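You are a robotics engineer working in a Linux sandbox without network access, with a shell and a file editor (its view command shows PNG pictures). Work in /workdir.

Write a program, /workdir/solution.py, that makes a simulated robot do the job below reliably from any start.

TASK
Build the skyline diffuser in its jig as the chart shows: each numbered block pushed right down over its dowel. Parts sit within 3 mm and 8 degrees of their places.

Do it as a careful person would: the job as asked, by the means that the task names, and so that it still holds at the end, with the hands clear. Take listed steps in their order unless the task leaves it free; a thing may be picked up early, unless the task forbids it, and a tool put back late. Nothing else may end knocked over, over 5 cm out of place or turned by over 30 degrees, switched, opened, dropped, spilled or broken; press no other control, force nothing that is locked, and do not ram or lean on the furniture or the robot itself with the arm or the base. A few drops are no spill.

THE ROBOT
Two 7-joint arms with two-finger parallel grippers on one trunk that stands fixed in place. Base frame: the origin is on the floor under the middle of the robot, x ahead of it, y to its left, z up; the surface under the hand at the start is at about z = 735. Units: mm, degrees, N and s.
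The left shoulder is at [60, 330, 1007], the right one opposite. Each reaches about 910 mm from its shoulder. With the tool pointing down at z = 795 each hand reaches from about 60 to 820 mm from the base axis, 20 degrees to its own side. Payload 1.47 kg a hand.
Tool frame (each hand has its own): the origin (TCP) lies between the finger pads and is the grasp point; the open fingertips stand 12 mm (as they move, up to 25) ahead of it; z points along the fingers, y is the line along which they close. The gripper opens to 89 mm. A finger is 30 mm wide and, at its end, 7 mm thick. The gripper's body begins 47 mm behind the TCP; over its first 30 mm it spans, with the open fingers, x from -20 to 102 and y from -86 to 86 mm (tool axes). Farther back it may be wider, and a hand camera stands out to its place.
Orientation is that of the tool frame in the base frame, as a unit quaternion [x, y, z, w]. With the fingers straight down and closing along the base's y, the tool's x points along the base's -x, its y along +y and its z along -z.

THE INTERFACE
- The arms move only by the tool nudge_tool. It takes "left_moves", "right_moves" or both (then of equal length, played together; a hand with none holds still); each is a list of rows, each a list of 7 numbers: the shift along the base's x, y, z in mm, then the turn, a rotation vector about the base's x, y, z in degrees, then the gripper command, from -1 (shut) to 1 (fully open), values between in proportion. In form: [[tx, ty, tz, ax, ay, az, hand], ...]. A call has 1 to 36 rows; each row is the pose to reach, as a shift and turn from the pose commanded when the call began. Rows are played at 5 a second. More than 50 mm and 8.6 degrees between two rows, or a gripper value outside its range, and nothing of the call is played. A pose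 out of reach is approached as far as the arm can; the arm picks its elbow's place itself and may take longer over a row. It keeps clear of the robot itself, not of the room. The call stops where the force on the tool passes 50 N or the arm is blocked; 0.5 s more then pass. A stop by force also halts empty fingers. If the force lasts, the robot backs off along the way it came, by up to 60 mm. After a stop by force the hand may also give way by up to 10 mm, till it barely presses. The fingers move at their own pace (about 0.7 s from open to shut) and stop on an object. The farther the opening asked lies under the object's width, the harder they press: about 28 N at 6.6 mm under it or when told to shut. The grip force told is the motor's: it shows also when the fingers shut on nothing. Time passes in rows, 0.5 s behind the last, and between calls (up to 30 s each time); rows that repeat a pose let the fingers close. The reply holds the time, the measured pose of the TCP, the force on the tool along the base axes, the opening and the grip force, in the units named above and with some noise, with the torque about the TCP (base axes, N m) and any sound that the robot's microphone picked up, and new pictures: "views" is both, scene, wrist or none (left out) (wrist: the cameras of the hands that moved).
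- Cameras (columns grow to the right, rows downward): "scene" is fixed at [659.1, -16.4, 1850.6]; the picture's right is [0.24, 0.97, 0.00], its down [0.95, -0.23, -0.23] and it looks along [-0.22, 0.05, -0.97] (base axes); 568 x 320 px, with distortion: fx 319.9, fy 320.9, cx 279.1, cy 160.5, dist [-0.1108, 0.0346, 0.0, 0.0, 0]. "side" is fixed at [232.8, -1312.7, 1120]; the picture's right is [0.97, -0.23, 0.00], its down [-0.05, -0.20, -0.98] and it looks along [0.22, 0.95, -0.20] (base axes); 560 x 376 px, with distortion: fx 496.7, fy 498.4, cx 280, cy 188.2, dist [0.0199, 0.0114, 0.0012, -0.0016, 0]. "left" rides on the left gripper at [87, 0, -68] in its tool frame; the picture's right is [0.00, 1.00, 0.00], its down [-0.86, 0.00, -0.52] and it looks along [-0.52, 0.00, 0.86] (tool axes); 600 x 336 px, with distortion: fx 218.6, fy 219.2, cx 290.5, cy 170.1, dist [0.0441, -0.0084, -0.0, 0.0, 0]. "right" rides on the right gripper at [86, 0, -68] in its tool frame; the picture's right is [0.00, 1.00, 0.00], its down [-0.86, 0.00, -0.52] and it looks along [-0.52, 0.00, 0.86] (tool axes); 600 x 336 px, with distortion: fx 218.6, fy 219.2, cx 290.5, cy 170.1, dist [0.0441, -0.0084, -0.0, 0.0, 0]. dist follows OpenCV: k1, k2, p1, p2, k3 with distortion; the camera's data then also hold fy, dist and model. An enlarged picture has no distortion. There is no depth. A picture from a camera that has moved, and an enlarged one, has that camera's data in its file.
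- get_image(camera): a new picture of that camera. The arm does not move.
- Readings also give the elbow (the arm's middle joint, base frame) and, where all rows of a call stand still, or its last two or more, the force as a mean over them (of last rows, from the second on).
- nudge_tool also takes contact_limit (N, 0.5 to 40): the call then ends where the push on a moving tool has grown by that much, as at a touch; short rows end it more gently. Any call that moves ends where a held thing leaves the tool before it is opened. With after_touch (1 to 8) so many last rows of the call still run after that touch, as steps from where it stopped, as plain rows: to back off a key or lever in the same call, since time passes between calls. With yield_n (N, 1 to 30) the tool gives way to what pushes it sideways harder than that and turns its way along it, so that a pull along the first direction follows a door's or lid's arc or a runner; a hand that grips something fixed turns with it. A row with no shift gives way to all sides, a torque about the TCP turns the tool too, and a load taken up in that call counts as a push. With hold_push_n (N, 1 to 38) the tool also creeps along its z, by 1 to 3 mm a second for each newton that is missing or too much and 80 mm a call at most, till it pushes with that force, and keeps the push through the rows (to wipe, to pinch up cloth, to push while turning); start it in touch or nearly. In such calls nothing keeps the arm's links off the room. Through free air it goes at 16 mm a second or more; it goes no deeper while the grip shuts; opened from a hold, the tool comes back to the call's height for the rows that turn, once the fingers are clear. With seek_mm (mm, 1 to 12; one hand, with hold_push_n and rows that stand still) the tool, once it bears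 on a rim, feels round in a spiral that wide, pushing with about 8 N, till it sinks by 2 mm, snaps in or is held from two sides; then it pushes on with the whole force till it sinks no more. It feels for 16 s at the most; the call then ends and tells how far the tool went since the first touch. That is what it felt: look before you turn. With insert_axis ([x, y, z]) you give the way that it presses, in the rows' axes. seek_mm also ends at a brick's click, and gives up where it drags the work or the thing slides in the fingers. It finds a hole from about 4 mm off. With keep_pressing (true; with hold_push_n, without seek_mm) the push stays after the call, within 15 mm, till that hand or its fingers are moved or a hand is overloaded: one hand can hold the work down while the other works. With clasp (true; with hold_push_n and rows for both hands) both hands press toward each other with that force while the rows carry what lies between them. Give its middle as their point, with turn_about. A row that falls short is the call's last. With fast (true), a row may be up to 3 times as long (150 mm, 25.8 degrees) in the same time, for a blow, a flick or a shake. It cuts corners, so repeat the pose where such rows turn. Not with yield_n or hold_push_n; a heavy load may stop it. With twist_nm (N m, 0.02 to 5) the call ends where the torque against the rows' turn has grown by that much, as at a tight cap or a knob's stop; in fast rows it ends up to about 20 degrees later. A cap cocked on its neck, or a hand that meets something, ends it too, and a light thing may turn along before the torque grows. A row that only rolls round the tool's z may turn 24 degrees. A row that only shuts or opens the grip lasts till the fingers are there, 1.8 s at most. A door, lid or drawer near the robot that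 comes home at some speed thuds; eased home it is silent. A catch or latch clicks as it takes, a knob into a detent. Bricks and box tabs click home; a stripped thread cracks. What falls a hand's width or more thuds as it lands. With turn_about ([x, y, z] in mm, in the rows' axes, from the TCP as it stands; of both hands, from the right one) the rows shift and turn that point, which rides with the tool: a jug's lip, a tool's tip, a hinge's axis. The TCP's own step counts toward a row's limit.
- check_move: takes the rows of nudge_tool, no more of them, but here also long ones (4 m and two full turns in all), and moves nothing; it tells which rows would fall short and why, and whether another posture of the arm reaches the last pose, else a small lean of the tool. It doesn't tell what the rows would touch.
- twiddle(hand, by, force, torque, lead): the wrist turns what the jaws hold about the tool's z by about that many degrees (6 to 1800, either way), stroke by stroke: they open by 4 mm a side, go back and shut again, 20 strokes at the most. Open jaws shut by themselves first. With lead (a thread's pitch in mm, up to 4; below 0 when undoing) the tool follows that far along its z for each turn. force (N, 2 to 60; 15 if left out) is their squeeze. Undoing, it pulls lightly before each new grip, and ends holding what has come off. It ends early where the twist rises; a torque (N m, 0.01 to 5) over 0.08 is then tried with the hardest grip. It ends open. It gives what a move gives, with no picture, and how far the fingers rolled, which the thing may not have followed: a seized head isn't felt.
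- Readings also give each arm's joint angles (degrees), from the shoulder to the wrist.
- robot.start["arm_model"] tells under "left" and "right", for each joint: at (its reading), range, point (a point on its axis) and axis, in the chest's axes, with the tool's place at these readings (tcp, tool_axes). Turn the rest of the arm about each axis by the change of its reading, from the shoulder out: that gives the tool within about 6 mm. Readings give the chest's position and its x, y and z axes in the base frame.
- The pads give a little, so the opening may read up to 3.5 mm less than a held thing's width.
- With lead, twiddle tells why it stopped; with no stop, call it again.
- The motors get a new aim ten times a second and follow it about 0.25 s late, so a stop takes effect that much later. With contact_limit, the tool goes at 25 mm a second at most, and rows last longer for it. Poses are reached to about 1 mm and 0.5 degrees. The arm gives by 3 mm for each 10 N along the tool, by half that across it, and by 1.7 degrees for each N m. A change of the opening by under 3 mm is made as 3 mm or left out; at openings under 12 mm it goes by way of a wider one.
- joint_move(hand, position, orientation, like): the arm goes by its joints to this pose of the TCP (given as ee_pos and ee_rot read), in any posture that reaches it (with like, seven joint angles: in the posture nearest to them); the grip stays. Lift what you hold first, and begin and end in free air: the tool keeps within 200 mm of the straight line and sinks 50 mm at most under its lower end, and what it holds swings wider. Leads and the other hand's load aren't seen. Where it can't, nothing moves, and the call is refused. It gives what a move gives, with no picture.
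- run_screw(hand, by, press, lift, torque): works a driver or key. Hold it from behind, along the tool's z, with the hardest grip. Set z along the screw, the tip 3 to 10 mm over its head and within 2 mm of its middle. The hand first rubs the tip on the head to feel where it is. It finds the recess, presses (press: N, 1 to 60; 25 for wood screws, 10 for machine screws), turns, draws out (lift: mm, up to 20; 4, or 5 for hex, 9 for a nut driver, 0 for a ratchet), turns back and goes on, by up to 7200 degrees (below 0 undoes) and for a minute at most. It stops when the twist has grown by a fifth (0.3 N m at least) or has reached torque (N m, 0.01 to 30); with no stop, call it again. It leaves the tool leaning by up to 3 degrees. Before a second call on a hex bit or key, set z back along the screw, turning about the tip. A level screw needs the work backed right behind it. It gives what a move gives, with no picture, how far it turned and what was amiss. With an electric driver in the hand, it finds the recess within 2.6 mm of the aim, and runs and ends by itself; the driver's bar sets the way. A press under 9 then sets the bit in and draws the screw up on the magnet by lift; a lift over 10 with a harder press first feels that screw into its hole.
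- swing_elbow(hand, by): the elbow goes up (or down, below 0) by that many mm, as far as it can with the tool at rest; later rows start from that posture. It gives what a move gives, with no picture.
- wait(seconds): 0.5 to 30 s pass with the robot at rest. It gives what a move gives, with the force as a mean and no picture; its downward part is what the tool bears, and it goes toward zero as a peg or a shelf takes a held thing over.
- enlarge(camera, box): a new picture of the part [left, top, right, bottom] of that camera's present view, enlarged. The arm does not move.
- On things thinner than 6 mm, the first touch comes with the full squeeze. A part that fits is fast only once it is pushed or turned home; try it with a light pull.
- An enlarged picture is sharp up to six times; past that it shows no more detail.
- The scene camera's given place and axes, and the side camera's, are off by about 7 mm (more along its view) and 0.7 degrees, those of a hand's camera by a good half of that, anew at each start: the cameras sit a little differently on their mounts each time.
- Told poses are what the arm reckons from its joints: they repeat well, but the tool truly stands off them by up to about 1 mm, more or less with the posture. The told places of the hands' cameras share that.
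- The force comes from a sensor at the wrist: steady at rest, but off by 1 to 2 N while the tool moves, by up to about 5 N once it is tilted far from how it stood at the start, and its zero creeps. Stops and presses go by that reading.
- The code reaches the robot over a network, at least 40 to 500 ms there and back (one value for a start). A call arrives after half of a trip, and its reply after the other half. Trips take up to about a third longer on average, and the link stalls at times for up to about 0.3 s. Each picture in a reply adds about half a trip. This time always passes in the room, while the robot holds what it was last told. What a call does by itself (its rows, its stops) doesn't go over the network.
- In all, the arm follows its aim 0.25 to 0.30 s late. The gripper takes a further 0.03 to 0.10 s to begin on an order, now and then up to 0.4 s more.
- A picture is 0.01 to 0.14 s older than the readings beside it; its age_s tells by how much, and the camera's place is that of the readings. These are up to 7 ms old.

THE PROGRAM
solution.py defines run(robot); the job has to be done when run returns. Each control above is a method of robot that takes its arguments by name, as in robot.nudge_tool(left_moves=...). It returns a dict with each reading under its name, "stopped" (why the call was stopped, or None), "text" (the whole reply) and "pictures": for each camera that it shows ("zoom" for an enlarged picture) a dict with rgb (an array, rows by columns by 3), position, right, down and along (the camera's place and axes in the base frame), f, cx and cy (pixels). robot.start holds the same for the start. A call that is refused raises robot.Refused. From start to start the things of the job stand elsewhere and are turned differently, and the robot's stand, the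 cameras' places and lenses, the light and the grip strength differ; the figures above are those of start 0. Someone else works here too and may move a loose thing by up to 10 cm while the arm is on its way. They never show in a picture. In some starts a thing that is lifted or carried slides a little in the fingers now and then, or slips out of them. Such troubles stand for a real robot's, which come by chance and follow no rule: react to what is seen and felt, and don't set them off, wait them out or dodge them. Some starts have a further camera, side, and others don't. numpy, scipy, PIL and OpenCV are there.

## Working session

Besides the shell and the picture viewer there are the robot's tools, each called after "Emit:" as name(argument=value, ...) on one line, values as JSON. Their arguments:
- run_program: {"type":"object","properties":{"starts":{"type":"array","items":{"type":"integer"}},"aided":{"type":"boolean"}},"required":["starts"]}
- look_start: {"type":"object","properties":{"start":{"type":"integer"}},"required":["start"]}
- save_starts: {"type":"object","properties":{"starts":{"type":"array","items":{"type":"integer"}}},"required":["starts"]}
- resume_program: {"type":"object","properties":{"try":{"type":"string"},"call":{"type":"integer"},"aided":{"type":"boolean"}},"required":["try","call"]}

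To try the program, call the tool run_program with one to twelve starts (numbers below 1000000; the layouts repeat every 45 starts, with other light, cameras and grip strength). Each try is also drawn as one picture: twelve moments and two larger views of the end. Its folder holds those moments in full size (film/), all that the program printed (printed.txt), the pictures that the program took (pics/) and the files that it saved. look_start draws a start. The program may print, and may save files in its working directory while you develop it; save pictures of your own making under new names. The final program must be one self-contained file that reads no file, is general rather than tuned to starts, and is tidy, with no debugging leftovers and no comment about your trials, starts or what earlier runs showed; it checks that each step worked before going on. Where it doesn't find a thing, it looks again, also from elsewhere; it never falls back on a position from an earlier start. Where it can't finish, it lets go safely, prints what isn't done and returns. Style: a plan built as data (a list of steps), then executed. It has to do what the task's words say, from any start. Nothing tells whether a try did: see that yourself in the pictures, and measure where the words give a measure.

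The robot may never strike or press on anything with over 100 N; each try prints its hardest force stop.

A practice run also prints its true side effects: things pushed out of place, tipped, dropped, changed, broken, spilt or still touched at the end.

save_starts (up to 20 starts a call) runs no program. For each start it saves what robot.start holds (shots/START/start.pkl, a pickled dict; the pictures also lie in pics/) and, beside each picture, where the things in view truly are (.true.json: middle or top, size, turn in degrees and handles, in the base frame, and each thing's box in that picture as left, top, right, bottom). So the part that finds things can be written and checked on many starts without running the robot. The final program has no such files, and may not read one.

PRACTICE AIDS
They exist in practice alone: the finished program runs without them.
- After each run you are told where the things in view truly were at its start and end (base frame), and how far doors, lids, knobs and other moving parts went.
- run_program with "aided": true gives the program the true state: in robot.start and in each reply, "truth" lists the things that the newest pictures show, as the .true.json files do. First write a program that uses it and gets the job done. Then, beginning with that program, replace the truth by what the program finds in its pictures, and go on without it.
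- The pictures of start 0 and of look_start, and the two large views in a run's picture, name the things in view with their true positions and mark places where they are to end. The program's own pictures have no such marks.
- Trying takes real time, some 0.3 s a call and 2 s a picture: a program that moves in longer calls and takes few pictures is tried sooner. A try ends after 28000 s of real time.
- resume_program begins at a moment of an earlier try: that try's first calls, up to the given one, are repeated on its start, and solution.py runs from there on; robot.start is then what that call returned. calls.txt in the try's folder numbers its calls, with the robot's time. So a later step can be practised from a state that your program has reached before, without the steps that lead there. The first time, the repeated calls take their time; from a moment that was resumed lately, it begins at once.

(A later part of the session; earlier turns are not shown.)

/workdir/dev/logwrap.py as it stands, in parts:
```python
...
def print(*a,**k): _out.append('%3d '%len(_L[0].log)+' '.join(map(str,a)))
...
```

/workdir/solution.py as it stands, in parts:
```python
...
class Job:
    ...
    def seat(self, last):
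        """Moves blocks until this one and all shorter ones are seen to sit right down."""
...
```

Emit:
run_program(starts=[317,421,530,638,702,874,951,1063,1188,1245,1339,1480])

```text
start 317: the program ran to its end; ended at 422 s after 266 calls; force stops 0; side effects: none; picture: runs/034_start317/film.png
truly, at the start (base frame, mm): birch diffuser block middle [670.0, 458.0, 790.0], turned 3.0 degrees; birch diffuser block middle [676.0, 258.0, 750.0], turned 130.0 degrees; walnut diffuser block middle [557.0, 147.0, 785.0], turned -113.0 degrees; cherry diffuser block middle [592.0, -147.0, 755.0], turned 23.0 degrees; oak diffuser block middle [613.0, -238.0, 780.0], turned -30.0 degrees; oak diffuser block middle [614.0, -327.0, 760.0], turned 20.0 degrees; oak diffuser block middle [737.0, 406.0, 800.0], turned 168.0 degrees; walnut diffuser block middle [778.0, 300.0, 805.0], turned -32.0 degrees; cherry diffuser block middle [751.0, 215.0, 795.0], turned -178.0 degrees; birch diffuser block middle [744.0, -112.0, 770.0], turned 166.0 degrees; walnut diffuser block middle [758.0, -229.0, 765.0], turned 168.0 degrees; cherry diffuser block middle [759.0, -307.0, 775.0], turned -120.0 degrees; diffuser board middle [705.0, 30.0, 747.0], turned -90.0 degrees
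truly, at the end (base frame, mm): birch diffuser block middle [758.0, 93.0, 802.0], turned 1.0 degrees; birch diffuser block middle [675.0, 93.0, 762.0], turned 90.0 degrees; walnut diffuser block middle [675.0, -33.0, 797.0], turned -180.0 degrees; cherry diffuser block middle [716.0, 50.0, 767.0], turned 90.0 degrees; oak diffuser block middle [758.0, -32.0, 792.0], turned 0.0 degrees; oak diffuser block middle [716.0, 92.0, 772.0], turned 90.0 degrees; oak diffuser block middle [716.0, -32.0, 812.0], turned 91.0 degrees; walnut diffuser block middle [674.0, 9.0, 817.0], turned 0.0 degrees; cherry diffuser block middle [716.0, 9.0, 807.0], turned -180.0 degrees; birch diffuser block middle [674.0, 51.0, 782.0], turned -180.0 degrees; walnut diffuser block middle [757.0, 9.0, 777.0], turned -180.0 degrees; cherry diffuser block middle [757.0, 51.0, 787.0], turned -90.0 degrees

start 421: the program ran to its end; ended at 459 s after 281 calls; force stops 0; side effects: none; picture: runs/034_start421/film.png
truly, at the start (base frame, mm): birch diffuser block middle [498.0, 187.0, 790.0], turned 172.0 degrees; birch diffuser block middle [628.0, 57.0, 750.0], turned -99.0 degrees; walnut diffuser block middle [524.0, 76.0, 785.0], turned -79.0 degrees; cherry diffuser block middle [492.0, -179.0, 755.0], turned -19.0 degrees; oak diffuser block middle [625.0, -356.0, 780.0], turned 108.0 degrees; oak diffuser block middle [671.0, -576.0, 760.0], turned 40.0 degrees; oak diffuser block middle [694.0, 193.0, 800.0], turned -116.0 degrees; walnut diffuser block middle [699.0, 105.0, 805.0], turned -62.0 degrees; cherry diffuser block middle [798.0, 65.0, 795.0], turned 112.0 degrees; birch diffuser block middle [720.0, -283.0, 770.0], turned -86.0 degrees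; walnut diffuser block middle [735.0, -355.0, 765.0], turned 21.0 degrees; cherry diffuser block middle [708.0, -443.0, 775.0], turned -96.0 degrees; diffuser board middle [655.0, -120.0, 747.0], turned -90.0 degrees
truly, at the end (base frame, mm): birch diffuser block middle [708.0, -57.0, 802.0], turned -179.0 degrees; birch diffuser block middle [625.0, -58.0, 762.0], turned -90.0 degrees; walnut diffuser block middle [625.0, -182.0, 797.0], turned -89.0 degrees; cherry diffuser block middle [666.0, -98.0, 767.0], turned 1.0 degrees; oak diffuser block middle [708.0, -182.0, 792.0], turned -179.0 degrees; oak diffuser block middle [666.0, -58.0, 772.0], turned 91.0 degrees; oak diffuser block middle [666.0, -182.0, 812.0], turned -89.0 degrees; walnut diffuser block middle [624.0, -141.0, 817.0], turned -90.0 degrees; cherry diffuser block middle [666.0, -140.0, 807.0], turned 90.0 degrees; birch diffuser block middle [624.0, -98.0, 782.0], turned -89.0 degrees; walnut diffuser block middle [708.0, -140.0, 777.0], turned 91.0 degrees; cherry diffuser block middle [708.0, -99.0, 787.0], turned 1.0 degrees
truly, parts that move: brown spares box inner wall turns from 90 (shut) to 0 (open) degrees: -0 at the start, -0 to -0 on the way, -0 at the end; brown spares box wall top turns from 90 (shut) to 0 (open) degrees: -0 at the start, -0 to -0 on the way, -0 at the end

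start 530: the program ran to its end; ended at 493 s after 319 calls; force stops 0; side effects: none; picture: runs/034_start530/film.png
truly, at the start (base frame, mm): birch diffuser block middle [578.0, 328.0, 790.0], turned 145.0 degrees; birch diffuser block middle [681.0, 148.0, 750.0], turned -121.0 degrees; walnut diffuser block middle [519.0, 98.0, 785.0], turned -90.0 degrees; cherry diffuser block middle [502.0, -118.0, 755.0], turned 50.0 degrees; oak diffuser block middle [510.0, -217.0, 780.0], turned 159.0 degrees; oak diffuser block middle [636.0, -474.0, 760.0], turned 105.0 degrees; oak diffuser block middle [782.0, 236.0, 800.0], turned -133.0 degrees; walnut diffuser block middle [653.0, 228.0, 805.0], turned -56.0 degrees; cherry diffuser block middle [695.0, 71.0, 795.0], turned -174.0 degrees; birch diffuser block middle [700.0, -235.0, 770.0], turned -124.0 degrees; walnut diffuser block middle [581.0, -382.0, 765.0], turned -161.0 degrees; cherry diffuser block middle [717.0, -455.0, 775.0], turned -44.0 degrees; diffuser board middle [655.0, -70.0, 747.0], turned -90.0 degrees
truly, at the end (base frame, mm): birch diffuser block middle [708.0, -7.0, 802.0], turned -179.0 degrees; birch diffuser block middle [625.0, -8.0, 762.0], turned -180.0 degrees; walnut diffuser block middle [625.0, -132.0, 797.0], turned -90.0 degrees; cherry diffuser block middle [666.0, -49.0, 767.0], turned 91.0 degrees; oak diffuser block middle [708.0, -132.0, 792.0], turned -180.0 degrees; oak diffuser block middle [666.0, -7.0, 772.0], turned -179.0 degrees; oak diffuser block middle [666.0, -132.0, 812.0], turned -179.0 degrees; walnut diffuser block middle [624.0, -91.0, 817.0], turned -90.0 degrees; cherry diffuser block middle [666.0, -91.0, 807.0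], turned -179.0 degrees; birch diffuser block middle [624.0, -49.0, 782.0], turned -90.0 degrees; walnut diffuser block middle [708.0, -90.0, 777.0], turned -180.0 degrees; cherry diffuser block middle [708.0, -49.0, 787.0], turned 0.0 degrees
truly, parts that move: brown spares box inner wall turns from 90 (shut) to 0 (open) degrees: -0 at the start, -0 to -0 on the way, -0 at the end

start 638: the program ran to its end; ended at 488 s after 271 calls; force stops 0; side effects: none; picture: runs/034_start638/film.png
truly, at the start (base frame, mm): birch diffuser block middle [611.0, 135.0, 790.0], turned 7.0 degrees; birch diffuser block middle [425.0, 53.0, 750.0], turned -71.0 degrees; walnut diffuser block middle [502.0, -17.0, 785.0], turned -46.0 degrees; cherry diffuser block middle [456.0, -249.0, 755.0], turned -170.0 degrees; oak diffuser block middle [594.0, -320.0, 780.0], turned -127.0 degrees; oak diffuser block middle [525.0, -579.0, 760.0], turned -144.0 degrees; oak diffuser block middle [471.0, 151.0, 800.0], turned 15.0 degrees; walnut diffuser block middle [673.0, 43.0, 805.0], turned -81.0 degrees; cherry diffuser block middle [602.0, 29.0, 795.0], turned 42.0 degrees; birch diffuser block middle [747.0, -244.0, 770.0], turned -65.0 degrees; walnut diffuser block middle [615.0, -432.0, 765.0], turned 179.0 degrees; cherry diffuser block middle [663.0, -518.0, 775.0], turned -136.0 degrees; diffuser board middle [605.0, -170.0, 747.0], turned -90.0 degrees
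truly, at the end (base frame, mm): birch diffuser block middle [658.0, -107.0, 802.0], turned 90.0 degrees; birch diffuser block middle [575.0, -108.0, 762.0], turned -89.0 degrees; walnut diffuser block middle [574.0, -232.0, 797.0], turned -90.0 degrees; cherry diffuser block middle [616.0, -149.0, 767.0], turned -180.0 degrees; oak diffuser block middle [658.0, -232.0, 792.0], turned -90.0 degrees; oak diffuser block middle [616.0, -107.0, 772.0], turned -90.0 degrees; oak diffuser block middle [616.0, -232.0, 812.0], turned 0.0 degrees; walnut diffuser block middle [574.0, -190.0, 817.0], turned -90.0 degrees; cherry diffuser block middle [616.0, -190.0, 807.0], turned 0.0 degrees; birch diffuser block middle [574.0, -149.0, 782.0], turned -90.0 degrees; walnut diffuser block middle [658.0, -190.0, 777.0], turned -180.0 degrees; cherry diffuser block middle [658.0, -149.0, 787.0], turned -90.0 degrees
truly, parts that move: brown spares box inner wall turns from 90 (shut) to 0 (open) degrees: -0 at the start, -0 to -0 on the way, -0 at the end; brown spares box wall top turns from 90 (shut) to 0 (open) degrees: -0 at the start, -0 to -0 on the way, -0 at the end

start 702: the program ran to its end; ended at 522 s after 273 calls; force stops 0; side effects: none; picture: runs/034_start702/film.png
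truly, at the start (base frame, mm): birch diffuser block middle [530.0, 320.0, 790.0], turned -66.0 degrees; birch diffuser block middle [635.0, 262.0, 750.0], turned -89.0 degrees; walnut diffuser block middle [598.0, 166.0, 785.0], turned -80.0 degrees; cherry diffuser block middle [629.0, -176.0, 755.0], turned 179.0 degrees; oak diffuser block middle [530.0, -167.0, 780.0], turned -122.0 degrees; oak diffuser block middle [750.0, -382.0, 760.0], turned -56.0 degrees; oak diffuser block middle [744.0, 318.0, 800.0], turned -69.0 degrees; walnut diffuser block middle [720.0, 148.0, 805.0], turned -94.0 degrees; cherry diffuser block middle [837.0, 74.0, 795.0], turned -13.0 degrees; birch diffuser block middle [766.0, -196.0, 770.0], turned 52.0 degrees; walnut diffuser block middle [804.0, -297.0, 765.0], turned -125.0 degrees; cherry diffuser block middle [660.0, -296.0, 775.0], turned 84.0 degrees; diffuser board middle [705.0, -20.0, 747.0], turned -90.0 degrees
truly, at the end (base frame, mm): birch diffuser block middle [757.0, 42.0, 802.0], turned 0.0 degrees; birch diffuser block middle [674.0, 43.0, 762.0], turned 0.0 degrees; walnut diffuser block middle [674.0, -82.0, 797.0], turned -89.0 degrees; cherry diffuser block middle [716.0, 2.0, 767.0], turned 90.0 degrees; oak diffuser block middle [757.0, -82.0, 792.0], turned -90.0 degrees; oak diffuser block middle [716.0, 43.0, 772.0], turned 0.0 degrees; oak diffuser block middle [716.0, -81.0, 812.0], turned -90.0 degrees; walnut diffuser block middle [674.0, -41.0, 817.0], turned -90.0 degrees; cherry diffuser block middle [715.0, -41.0, 807.0], turned 0.0 degrees; birch diffuser block middle [674.0, 2.0, 782.0], turned 0.0 degrees; walnut diffuser block middle [757.0, -40.0, 777.0], turned -90.0 degrees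; cherry diffuser block middle [757.0, 2.0, 787.0], turned 90.0 degrees

start 874: the program ran to its end; ended at 858 s after 432 calls; force stops 0; side effects: none; picture: runs/034_start874/film.png
truly, at the start (base frame, mm): birch diffuser block middle [623.0, 135.0, 790.0], turned 79.0 degrees; birch diffuser block middle [551.0, -6.0, 750.0], turned 158.0 degrees; walnut diffuser block middle [503.0, -132.0, 785.0], turned -28.0 degrees; cherry diffuser block middle [496.0, -230.0, 755.0], turned 66.0 degrees; oak diffuser block middle [652.0, -337.0, 780.0], turned -57.0 degrees; oak diffuser block middle [524.0, -479.0, 760.0], turned 55.0 degrees; oak diffuser block middle [733.0, 152.0, 800.0], turned -19.0 degrees; walnut diffuser block middle [751.0, 82.0, 805.0], turned 167.0 degrees; cherry diffuser block middle [667.0, 55.0, 795.0], turned 148.0 degrees; birch diffuser block middle [634.0, -424.0, 770.0], turned -175.0 degrees; walnut diffuser block middle [717.0, -410.0, 765.0], turned -68.0 degrees; cherry diffuser block middle [690.0, -562.0, 775.0], turned -155.0 degrees; diffuser board middle [655.0, -170.0, 747.0], turned -90.0 degrees
truly, at the end (base frame, mm): birch diffuser block middle [708.0, -107.0, 802.0], turned 91.0 degrees; birch diffuser block middle [624.0, -107.0, 762.0], turned -180.0 degrees; walnut diffuser block middle [625.0, -232.0, 797.0], turned -89.0 degrees; cherry diffuser block middle [666.0, -149.0, 767.0], turned 91.0 degrees; oak diffuser block middle [708.0, -232.0, 792.0], turned 0.0 degrees; oak diffuser block middle [666.0, -108.0, 772.0], turned 91.0 degrees; oak diffuser block middle [666.0, -232.0, 812.0], turned 0.0 degrees; walnut diffuser block middle [625.0, -191.0, 817.0], turned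 -179.0 degrees; cherry diffuser block middle [666.0, -191.0, 807.0], turned -180.0 degrees; birch diffuser block middle [625.0, -149.0, 782.0], turned -180.0 degrees; walnut diffuser block middle [708.0, -190.0, 777.0], turned 1.0 degrees; cherry diffuser block middle [708.0, -149.0, 787.0], turned -90.0 degrees
truly, parts that move: brown spares box inner wall turns from 90 (shut) to 0 (open) degrees: -0 at the start, -0 to -0 on the way, -0 at the end
Block 8: stopped in row 6 (right hand): the held thing left the tool; the commanded pose is now the measured one
Block 8: stopped in row 5 (left hand): the held thing left the tool; the commanded pose is now the measured one

start 951: the program ran to its end; ended at 511 s after 289 calls; force stops 0; side effects: none; picture: runs/034_start951/film.png
truly, at the start (base frame, mm): birch diffuser block middle [464.0, 238.0, 790.0], turned 87.0 degrees; birch diffuser block middle [446.0, 166.0, 750.0], turned 4.0 degrees; walnut diffuser block middle [437.0, 77.0, 785.0], turned -67.0 degrees; cherry diffuser block middle [415.0, -194.0, 755.0], turned -23.0 degrees; oak diffuser block middle [452.0, -306.0, 780.0], turned -129.0 degrees; oak diffuser block middle [526.0, -471.0, 760.0], turned 12.0 degrees; oak diffuser block middle [628.0, 255.0, 800.0], turned -173.0 degrees; walnut diffuser block middle [615.0, 171.0, 805.0], turned -104.0 degrees; cherry diffuser block middle [579.0, 68.0, 795.0], turned 166.0 degrees; birch diffuser block middle [520.0, -248.0, 770.0], turned -173.0 degrees; walnut diffuser block middle [584.0, -299.0, 765.0], turned -78.0 degrees; cherry diffuser block middle [607.0, -420.0, 775.0], turned -132.0 degrees; diffuser board middle [555.0, -70.0, 747.0], turned -90.0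 degrees; diffuser chart middle [800.0, -308.0, 868.0], turned -87.0 degrees
truly, at the end (base frame, mm): birch diffuser block middle [608.0, -7.0, 802.0], turned 90.0 degrees; birch diffuser block middle [525.0, -7.0, 762.0], turned 1.0 degrees; walnut diffuser block middle [525.0, -133.0, 797.0], turned -91.0 degrees; cherry diffuser block middle [566.0, -49.0, 767.0], turned 1.0 degrees; oak diffuser block middle [608.0, -132.0, 792.0], turned -89.0 degrees; oak diffuser block middle [566.0, -8.0, 772.0], turned 91.0 degrees; oak diffuser block middle [566.0, -132.0, 812.0], turned -180.0 degrees; walnut diffuser block middle [524.0, -91.0, 817.0], turned -90.0 degrees; cherry diffuser block middle [566.0, -91.0, 807.0], turned -180.0 degrees; birch diffuser block middle [524.0, -49.0, 782.0], turned -179.0 degrees; walnut diffuser block middle [607.0, -91.0, 777.0], turned -89.0 degrees; cherry diffuser block middle [608.0, -49.0, 787.0], turned -89.0 degrees
truly, parts that move: brown spares box inner wall turns from 90 (shut) to 0 (open) degrees: -0 at the start, -0 to -0 on the way, -0 at the end

start 1063: the program ran to its end; ended at 458 s after 297 calls; force stops 0; side effects: none; picture: runs/034_start1063/film.png
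truly, at the start (base frame, mm): birch diffuser block middle [414.0, 321.0, 790.0], turned -118.0 degrees; birch diffuser block middle [445.0, 237.0, 750.0], turned -124.0 degrees; walnut diffuser block middle [424.0, 133.0, 785.0], turned 30.0 degrees; cherry diffuser block middle [417.0, -86.0, 755.0], turned -11.0 degrees; oak diffuser block middle [548.0, -148.0, 780.0], turned -104.0 degrees; oak diffuser block middle [387.0, -379.0, 760.0], turned 38.0 degrees; oak diffuser block middle [606.0, 360.0, 800.0], turned 137.0 degrees; walnut diffuser block middle [528.0, 313.0, 805.0], turned -92.0 degrees; cherry diffuser block middle [640.0, 227.0, 795.0], turned -57.0 degrees; birch diffuser block middle [637.0, -144.0, 770.0], turned 62.0 degrees; walnut diffuser block middle [564.0, -254.0, 765.0], turned -88.0 degrees; cherry diffuser block middle [442.0, -292.0, 775.0], turned -128.0 degrees; diffuser board middle [555.0, 30.0, 747.0], turned -90.0 degrees; diffuser chart middle [797.0, -180.0, 868.0], turned -92.0 degrees
truly, at the end (base frame, mm): birch diffuser block middle [608.0, 92.0, 802.0], turned 180.0 degrees; birch diffuser block middle [525.0, 92.0, 762.0], turned -89.0 degrees; walnut diffuser block middle [524.0, -33.0, 797.0], turned 1.0 degrees; cherry diffuser block middle [566.0, 51.0, 767.0], turned 0.0 degrees; oak diffuser block middle [608.0, -33.0, 792.0], turned -90.0 degrees; oak diffuser block middle [566.0, 92.0, 772.0], turned 1.0 degrees; oak diffuser block middle [566.0, -33.0, 812.0], turned 90.0 degrees; walnut diffuser block middle [525.0, 9.0, 817.0], turned -90.0 degrees; cherry diffuser block middle [566.0, 9.0, 807.0], turned -90.0 degrees; birch diffuser block middle [524.0, 51.0, 782.0], turned 91.0 degrees; walnut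 diffuser block middle [608.0, 9.0, 777.0], turned -90.0 degrees; cherry diffuser block middle [608.0, 51.0, 787.0], turned -180.0 degrees; binding post pack middle [490.0, -605.0, 746.0], turned -86.0 degrees
truly, parts that move: brown spares box inner wall turns from 90 (shut) to 0 (open) degrees: -0 at the start, -0 to -0 on the way, -0 at the end; brown spares box right front ear turns from 90 (shut) to 0 (open) degrees: -0 at the start, -0 to -0 on the way, -0 at the end; brown spares box wall top turns from 90 (shut) to 0 (open) degrees: -0 at the start, -0 to -0 on the way, -0 at the end

start 1188: the program ran to its end; ended at 698 s after 360 calls; force stops 0; side effects: none; picture: runs/034_start1188/film.png
truly, at the start (base frame, mm): birch diffuser block middle [540.0, 272.0, 790.0], turned 107.0 degrees; birch diffuser block middle [502.0, 140.0, 750.0], turned -92.0 degrees; walnut diffuser block middle [446.0, 44.0, 785.0], turned -18.0 degrees; cherry diffuser block middle [445.0, -194.0, 755.0], turned 74.0 degrees; oak diffuser block middle [436.0, -347.0, 780.0], turned 16.0 degrees; oak diffuser block middle [432.0, -534.0, 760.0], turned 111.0 degrees; oak diffuser block middle [731.0, 125.0, 800.0], turned 125.0 degrees; walnut diffuser block middle [632.0, 142.0, 805.0], turned -95.0 degrees; cherry diffuser block middle [619.0, 43.0, 795.0], turned -28.0 degrees; birch diffuser block middle [583.0, -290.0, 770.0], turned -73.0 degrees; walnut diffuser block middle [658.0, -283.0, 765.0], turned 78.0 degrees; cherry diffuser block middle [706.0, -372.0, 775.0], turned -176.0 degrees; diffuser board middle [605.0, -120.0, 747.0], turned -90.0 degrees
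truly, at the end (base frame, mm): birch diffuser block middle [658.0, -57.0, 802.0], turned 90.0 degrees; birch diffuser block middle [575.0, -57.0, 762.0], turned -89.0 degrees; walnut diffuser block middle [574.0, -182.0, 797.0], turned 0.0 degrees; cherry diffuser block middle [616.0, -98.0, 767.0], turned 90.0 degrees; oak diffuser block middle [658.0, -182.0, 792.0], turned 90.0 degrees; oak diffuser block middle [616.0, -57.0, 772.0], turned -179.0 degrees; oak diffuser block middle [616.0, -182.0, 812.0], turned -179.0 degrees; walnut diffuser block middle [574.0, -141.0, 817.0], turned -90.0 degrees; cherry diffuser block middle [616.0, -141.0, 807.0], turned 0.0 degrees; birch diffuser block middle [574.0, -98.0, 782.0], turned -90.0 degrees; walnut diffuser block middle [658.0, -140.0, 777.0], turned 91.0 degrees; cherry diffuser block middle [658.0, -99.0, 787.0], turned -179.0 degrees
truly, parts that move: brown spares box inner wall turns from 90 (shut) to 0 (open) degrees: -0 at the start, -0 to -0 on the way, -0 at the end; brown spares box wall top turns from 90 (shut) to 0 (open) degrees: -0 at the start, -0 to -0 on the way, -0 at the end; brown spares box right front ear turns from 90 (shut) to 0 (open) degrees: -0 at the start, -0 to -0 on the way, -0 at the end
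Block 6: stopped in row 5 (right hand): the held thing left the tool; the commanded pose is now the measured one

start 1245: the program ran to its end; ended at 432 s after 281 calls; force stops 0; side effects: none; picture: runs/034_start1245/film.png
truly, at the start (base frame, mm): birch diffuser block middle [438.0, 323.0, 790.0], turned 178.0 degrees; birch diffuser block middle [405.0, 201.0, 750.0], turned 115.0 degrees; walnut diffuser block middle [363.0, 132.0, 785.0], turned -173.0 degrees; cherry diffuser block middle [471.0, -190.0, 755.0], turned 168.0 degrees; oak diffuser block middle [374.0, -187.0, 780.0], turned 65.0 degrees; oak diffuser block middle [357.0, -334.0, 760.0], turned -95.0 degrees; oak diffuser block middle [639.0, 342.0, 800.0], turned -9.0 degrees; walnut diffuser block middle [510.0, 147.0, 805.0], turned -62.0 degrees; cherry diffuser block middle [633.0, 53.0, 795.0], turned 125.0 degrees; birch diffuser block middle [588.0, -160.0, 770.0], turned -145.0 degrees; walnut diffuser block middle [506.0, -276.0, 765.0], turned 119.0 degrees; cherry diffuser block middle [630.0, -351.0, 775.0], turned -79.0 degrees; diffuser board middle [505.0, -20.0, 747.0], turned -90.0 degrees; diffuser chart middle [795.0, -238.0, 868.0], turned -84.0 degrees
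truly, at the end (base frame, mm): birch diffuser block middle [557.0, 42.0, 802.0], turned 180.0 degrees; birch diffuser block middle [474.0, 43.0, 762.0], turned 90.0 degrees; walnut diffuser block middle [474.0, -82.0, 797.0], turned 180.0 degrees; cherry diffuser block middle [515.0, 1.0, 767.0], turned -180.0 degrees; oak diffuser block middle [558.0, -82.0, 792.0], turned 90.0 degrees; oak diffuser block middle [516.0, 43.0, 772.0], turned -180.0 degrees; oak diffuser block middle [516.0, -82.0, 812.0], turned 0.0 degrees; walnut diffuser block middle [474.0, -41.0, 817.0], turned -90.0 degrees; cherry diffuser block middle [516.0, -40.0, 807.0], turned 90.0 degrees; birch diffuser block middle [474.0, 1.0, 782.0], turned -180.0 degrees; walnut diffuser block middle [558.0, -40.0, 777.0], turned 90.0 degrees; cherry diffuser block middle [557.0, 1.0, 787.0], turned -89.0 degrees; binding post pack middle [440.0, -655.0, 746.0], turned -86.0 degrees
truly, parts that move: brown spares box inner wall turns from 90 (shut) to 0 (open) degrees: -0 at the start, -0 to -0 on the way, -0 at the end

start 1339: the program ran to its end; ended at 605 s after 399 calls; force stops 0; side effects: none; picture: runs/034_start1339/film.png
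truly, at the start (base frame, mm): birch diffuser block middle [383.0, 122.0, 790.0], turned 102.0 degrees; birch diffuser block middle [415.0, -34.0, 750.0], turned 105.0 degrees; walnut diffuser block middle [401.0, -119.0, 785.0], turned 20.0 degrees; cherry diffuser block middle [428.0, -290.0, 755.0], turned 165.0 degrees; oak diffuser block middle [513.0, -343.0, 780.0], turned -97.0 degrees; oak diffuser block middle [469.0, -461.0, 760.0], turned 13.0 degrees; oak diffuser block middle [585.0, 169.0, 800.0], turned -112.0 degrees; walnut diffuser block middle [584.0, 34.0, 805.0], turned -76.0 degrees; cherry diffuser block middle [675.0, -5.0, 795.0], turned 168.0 degrees; birch diffuser block middle [617.0, -313.0, 770.0], turned -145.0 degrees; walnut diffuser block middle [554.0, -453.0, 765.0], turned -88.0 degrees; cherry diffuser block middle [554.0, -576.0, 775.0], turned 102.0 degrees; diffuser board middle [555.0, -170.0, 747.0], turned -90.0 degrees; diffuser chart middle [815.0, -403.0, 868.0], turned -103.0 degrees
truly, at the end (base frame, mm): birch diffuser block middle [608.0, -107.0, 802.0], turned 90.0 degrees; birch diffuser block middle [525.0, -107.0, 762.0], turned 91.0 degrees; walnut diffuser block middle [525.0, -232.0, 797.0], turned 0.0 degrees; cherry diffuser block middle [566.0, -148.0, 767.0], turned -179.0 degrees; oak diffuser block middle [608.0, -232.0, 792.0], turned -90.0 degrees; oak diffuser block middle [566.0, -107.0, 772.0], turned 91.0 degrees; oak diffuser block middle [566.0, -232.0, 812.0], turned -90.0 degrees; walnut diffuser block middle [525.0, -190.0, 817.0], turned -90.0 degrees; cherry diffuser block middle [566.0, -190.0, 807.0], turned -180.0 degrees; birch diffuser block middle [525.0, -148.0, 782.0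], turned -180.0 degrees; walnut diffuser block middle [608.0, -190.0, 777.0], turned -90.0 degrees; cherry diffuser block middle [608.0, -148.0, 787.0], turned -180.0 degrees
truly, parts that move: brown spares box inner wall turns from 90 (shut) to 0 (open) degrees: -0 at the start, -0 to -0 on the way, -0 at the end
Block 9: stopped in row 5 (right hand): the held thing left the tool; the commanded pose is now the measured one
Block 11: stopped in row 5 (right hand): the held thing left the tool; the commanded pose is now the measured one

start 1480: the program ran to its end; ended at 481 s after 272 calls; force stops 0; side effects: none; picture: runs/034_start1480/film.png
truly, at the start (base frame, mm): birch diffuser block middle [571.0, 298.0, 790.0], turned 7.0 degrees; birch diffuser block middle [418.0, 108.0, 750.0], turned -23.0 degrees; walnut diffuser block middle [356.0, 29.0, 785.0], turned 105.0 degrees; cherry diffuser block middle [450.0, -289.0, 755.0], turned -56.0 degrees; oak diffuser block middle [474.0, -399.0, 780.0], turned 168.0 degrees; oak diffuser block middle [483.0, -518.0, 760.0], turned 175.0 degrees; oak diffuser block middle [537.0, 210.0, 800.0], turned -140.0 degrees; walnut diffuser block middle [586.0, 103.0, 805.0], turned -90.0 degrees; cherry diffuser block middle [516.0, 45.0, 795.0], turned 65.0 degrees; birch diffuser block middle [580.0, -266.0, 770.0], turned -74.0 degrees; walnut diffuser block middle [571.0, -340.0, 765.0], turned -125.0 degrees; cherry diffuser block middle [569.0, -486.0, 775.0], turned -89.0 degrees; diffuser chart middle [755.0, -368.0, 868.0], turned -79.0 degrees; diffuser board middle [505.0, -120.0, 747.0], turned -90.0 degrees
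truly, at the end (base frame, mm): birch diffuser block middle [558.0, -57.0, 802.0], turned 0.0 degrees; birch diffuser block middle [475.0, -57.0, 762.0], turned -90.0 degrees; walnut diffuser block middle [475.0, -182.0, 797.0], turned 90.0 degrees; cherry diffuser block middle [516.0, -98.0, 767.0], turned -89.0 degrees; oak diffuser block middle [558.0, -182.0, 792.0], turned -179.0 degrees; oak diffuser block middle [516.0, -57.0, 772.0], turned -89.0 degrees; oak diffuser block middle [516.0, -181.0, 812.0], turned -180.0 degrees; walnut diffuser block middle [475.0, -140.0, 817.0], turned -90.0 degrees; cherry diffuser block middle [516.0, -140.0, 807.0], turned 91.0 degrees; birch diffuser block middle [475.0, -98.0, 782.0], turned -90.0 degrees; walnut diffuser block middle [558.0, -140.0, 777.0], turned -89.0 degrees; cherry diffuser block middle [558.0, -98.0, 787.0], turned 0.0 degrees
truly, parts that move: brown spares box inner wall turns from 90 (shut) to 0 (open) degrees: -0 at the start, -0 to -0 on the way, -0 at the end
```

```bash
cd /workdir; cmp solution.py runs/034_start874/solution.py && echo same file; cat runs/034_*/printed.txt | cut -c1-60; python3 - <<'E'
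import numpy as np
# board x, y; then x y z yaw of each block, as reported at the end of the try
D={317:"705 30 758 93 802 1 675 93 762 90 675 -33 797 -180 716 50 767 90 758 -32 792 0 716 92 772 90 716 -32 812 91 674 9 817 0 716 9 807 -180 674 51 782 -180 757 9 777 -180 757 51 787 -90",
421:"655 -120 708 -57 802 -179 625 -58 762 -90 625 -182 797 -89 666 -98 767 1 708 -182 792 -179 666 -58 772 91 666 -182 812 -89 624 -141 817 -90 666 -140 807 90 624 -98 782 -89 708 -140 777 91 708 -99 787 1",
530:"655 -70 708 -7 802 -179 625 -8 762 -180 625 -132 797 -90 666 -49 767 91 708 -132 792 -180 666 -7 772 -179 666 -132 812 -179 624 -91 817 -90 666 -91 807 -179 624 -49 782 -90 708 -90 777 -180 708 -49 787 0",
638:"605 -170 658 -107 802 90 575 -108 762 -89 574 -232 797 -90 616 -149 767 -180 658 -232 792 -90 616 -107 772 -90 616 -232 812 0 574 -190 817 -90 616 -190 807 0 574 -149 782 -90 658 -190 777 -180 658 -149 787 -90",
702:"705 -20 757 42 802 0 674 43 762 0 674 -82 797 -89 716 2 767 90 757 -82 792 -90 716 43 772 0 716 -81 812 -90 674 -41 817 -90 715 -41 807 0 674 2 782 0 757 -40 777 -90 757 2 787 90",
874:"655 -170 708 -107 802 91 624 -107 762 -180 625 -232 797 -89 666 -149 767 91 708 -232 792 0 666 -108 772 91 666 -232 812 0 625 -191 817 -179 666 -191 807 -180 625 -149 782 -180 708 -190 777 1 708 -149 787 -90",
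951:"555 -70 608 -7 802 90 525 -7 762 1 525 -133 797 -91 566 -49 767 1 608 -132 792 -89 566 -8 772 91 566 -132 812 -180 524 -91 817 -90 566 -91 807 -180 524 -49 782 -179 607 -91 777 -89 608 -49 787 -89",
1063:"555 30 608 92 802 180 525 92 762 -89 524 -33 797 1 566 51 767 0 608 -33 792 -90 566 92 772 1 566 -33 812 90 525 9 817 -90 566 9 807 -90 524 51 782 91 608 9 777 -90 608 51 787 -180",
1188:"605 -120 658 -57 802 90 575 -57 762 -89 574 -182 797 0 616 -98 767 90 658 -182 792 90 616 -57 772 -179 616 -182 812 -179 574 -141 817 -90 616 -141 807 0 574 -98 782 -90 658 -140 777 91 658 -99 787 -179",
1245:"505 -20 557 42 802 180 474 43 762 90 474 -82 797 180 515 1 767 -180 558 -82 792 90 516 43 772 -180 516 -82 812 0 474 -41 817 -90 516 -40 807 90 474 1 782 -180 558 -40 777 90 557 1 787 -89",
1339:"555 -170 608 -107 802 90 525 -107 762 91 525 -232 797 0 566 -148 767 -179 608 -232 792 -90 566 -107 772 91 566 -232 812 -90 525 -190 817 -90 566 -190 807 -180 525 -148 782 -180 608 -190 777 -90 608 -148 787 -180",
1480:"505 -120 558 -57 802 0 475 -57 762 -90 475 -182 797 90 516 -98 767 -89 558 -182 792 -179 516 -57 772 -89 516 -181 812 -180 475 -140 817 -90 516 -140 807 91 475 -98 782 -90 558 -140 777 -89 558 -98 787 0"}
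listed=[9,1,8,2,7,3,11,12,10,5,4,6];chart=[9,6,4,7,3,2,10,11,1,5,12,8]
for s,t in D.items():
    v=np.array(t.split(),float);b=v[:2];P=v[2:].reshape(12,4);e=[]
    for n,p in zip(listed,P):
        r,c=divmod(chart.index(n),4);seat=[b[0]+10+(1-r)*42,b[1]+(1.5-c)*42,747+10+5*n]
        e.append([np.hypot(*(p[:2]-seat[:2])),abs(p[2]-seat[2]),abs((p[3]+45)%90-45)])
    print(s,'worst: sideways %.1f mm, height %.0f mm, turn %.0f deg'%tuple(np.max(e,0)))
E
```

```text
same file
Block 6: stopped in row 5 (right hand): the held thing left 
Block 9: stopped in row 5 (right hand): the held thing left 
Block 11: stopped in row 5 (right hand): the held thing left
Block 8: stopped in row 6 (right hand): the held thing left 
Block 8: stopped in row 5 (left hand): the held thing left t
317 worst: sideways 2.0 mm, height 0 mm, turn 1 deg
421 worst: sideways 2.2 mm, height 0 mm, turn 1 deg
530 worst: sideways 2.2 mm, height 0 mm, turn 1 deg
638 worst: sideways 2.2 mm, height 0 mm, turn 1 deg
702 worst: sideways 2.2 mm, height 0 mm, turn 1 deg
874 worst: sideways 2.2 mm, height 0 mm, turn 1 deg
951 worst: sideways 2.0 mm, height 0 mm, turn 1 deg
1063 worst: sideways 2.2 mm, height 0 mm, turn 1 deg
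1188 worst: sideways 2.0 mm, height 0 mm, turn 1 deg
1245 worst: sideways 1.4 mm, height 0 mm, turn 1 deg
1339 worst: sideways 2.2 mm, height 0 mm, turn 1 deg
1480 worst: sideways 2.2 mm, height 0 mm, turn 1 deg
```

View /workdir/runs/034_start1339/film.png

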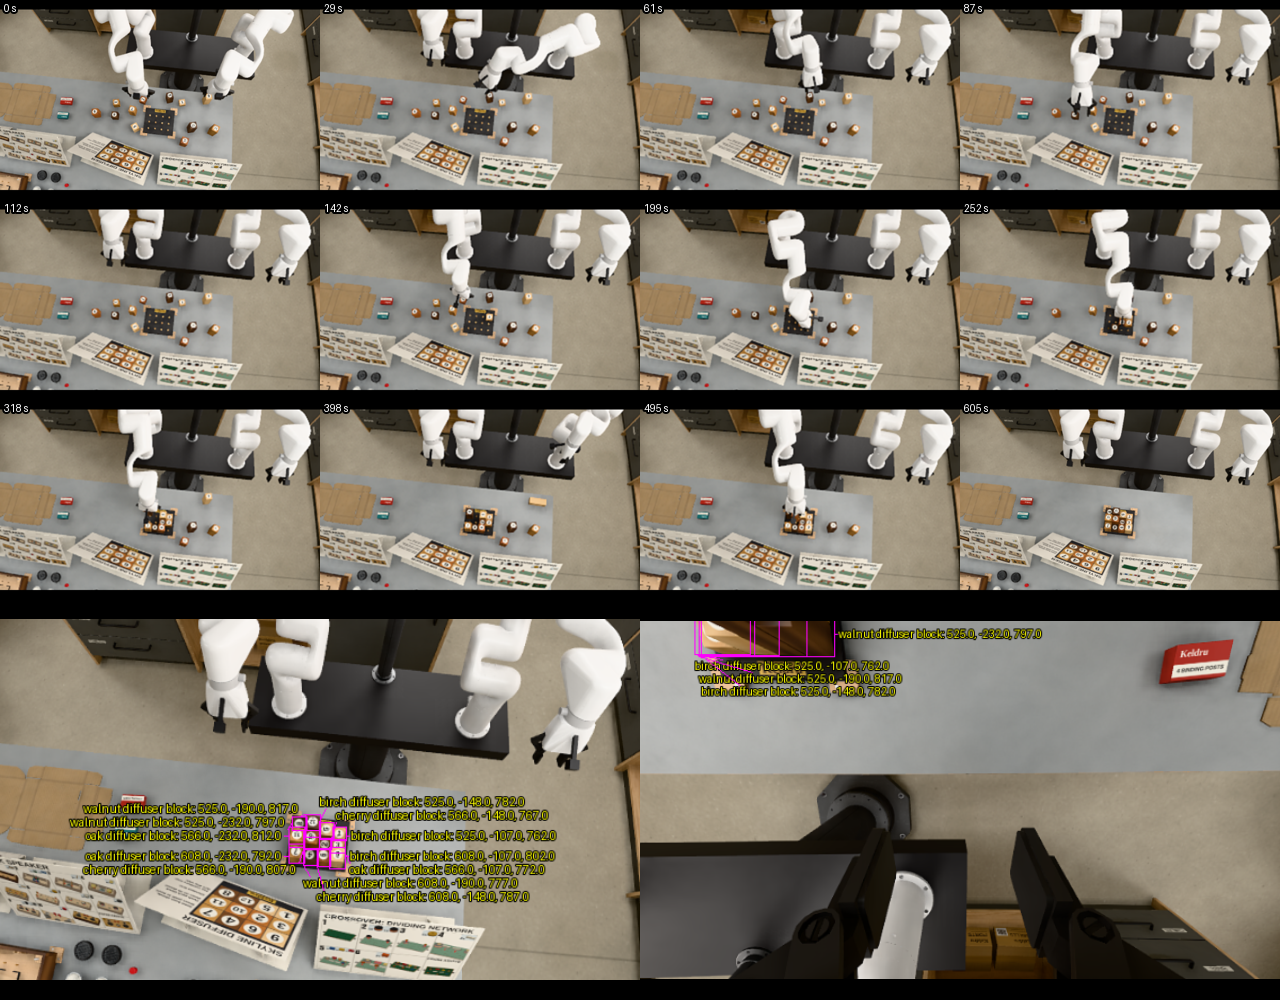

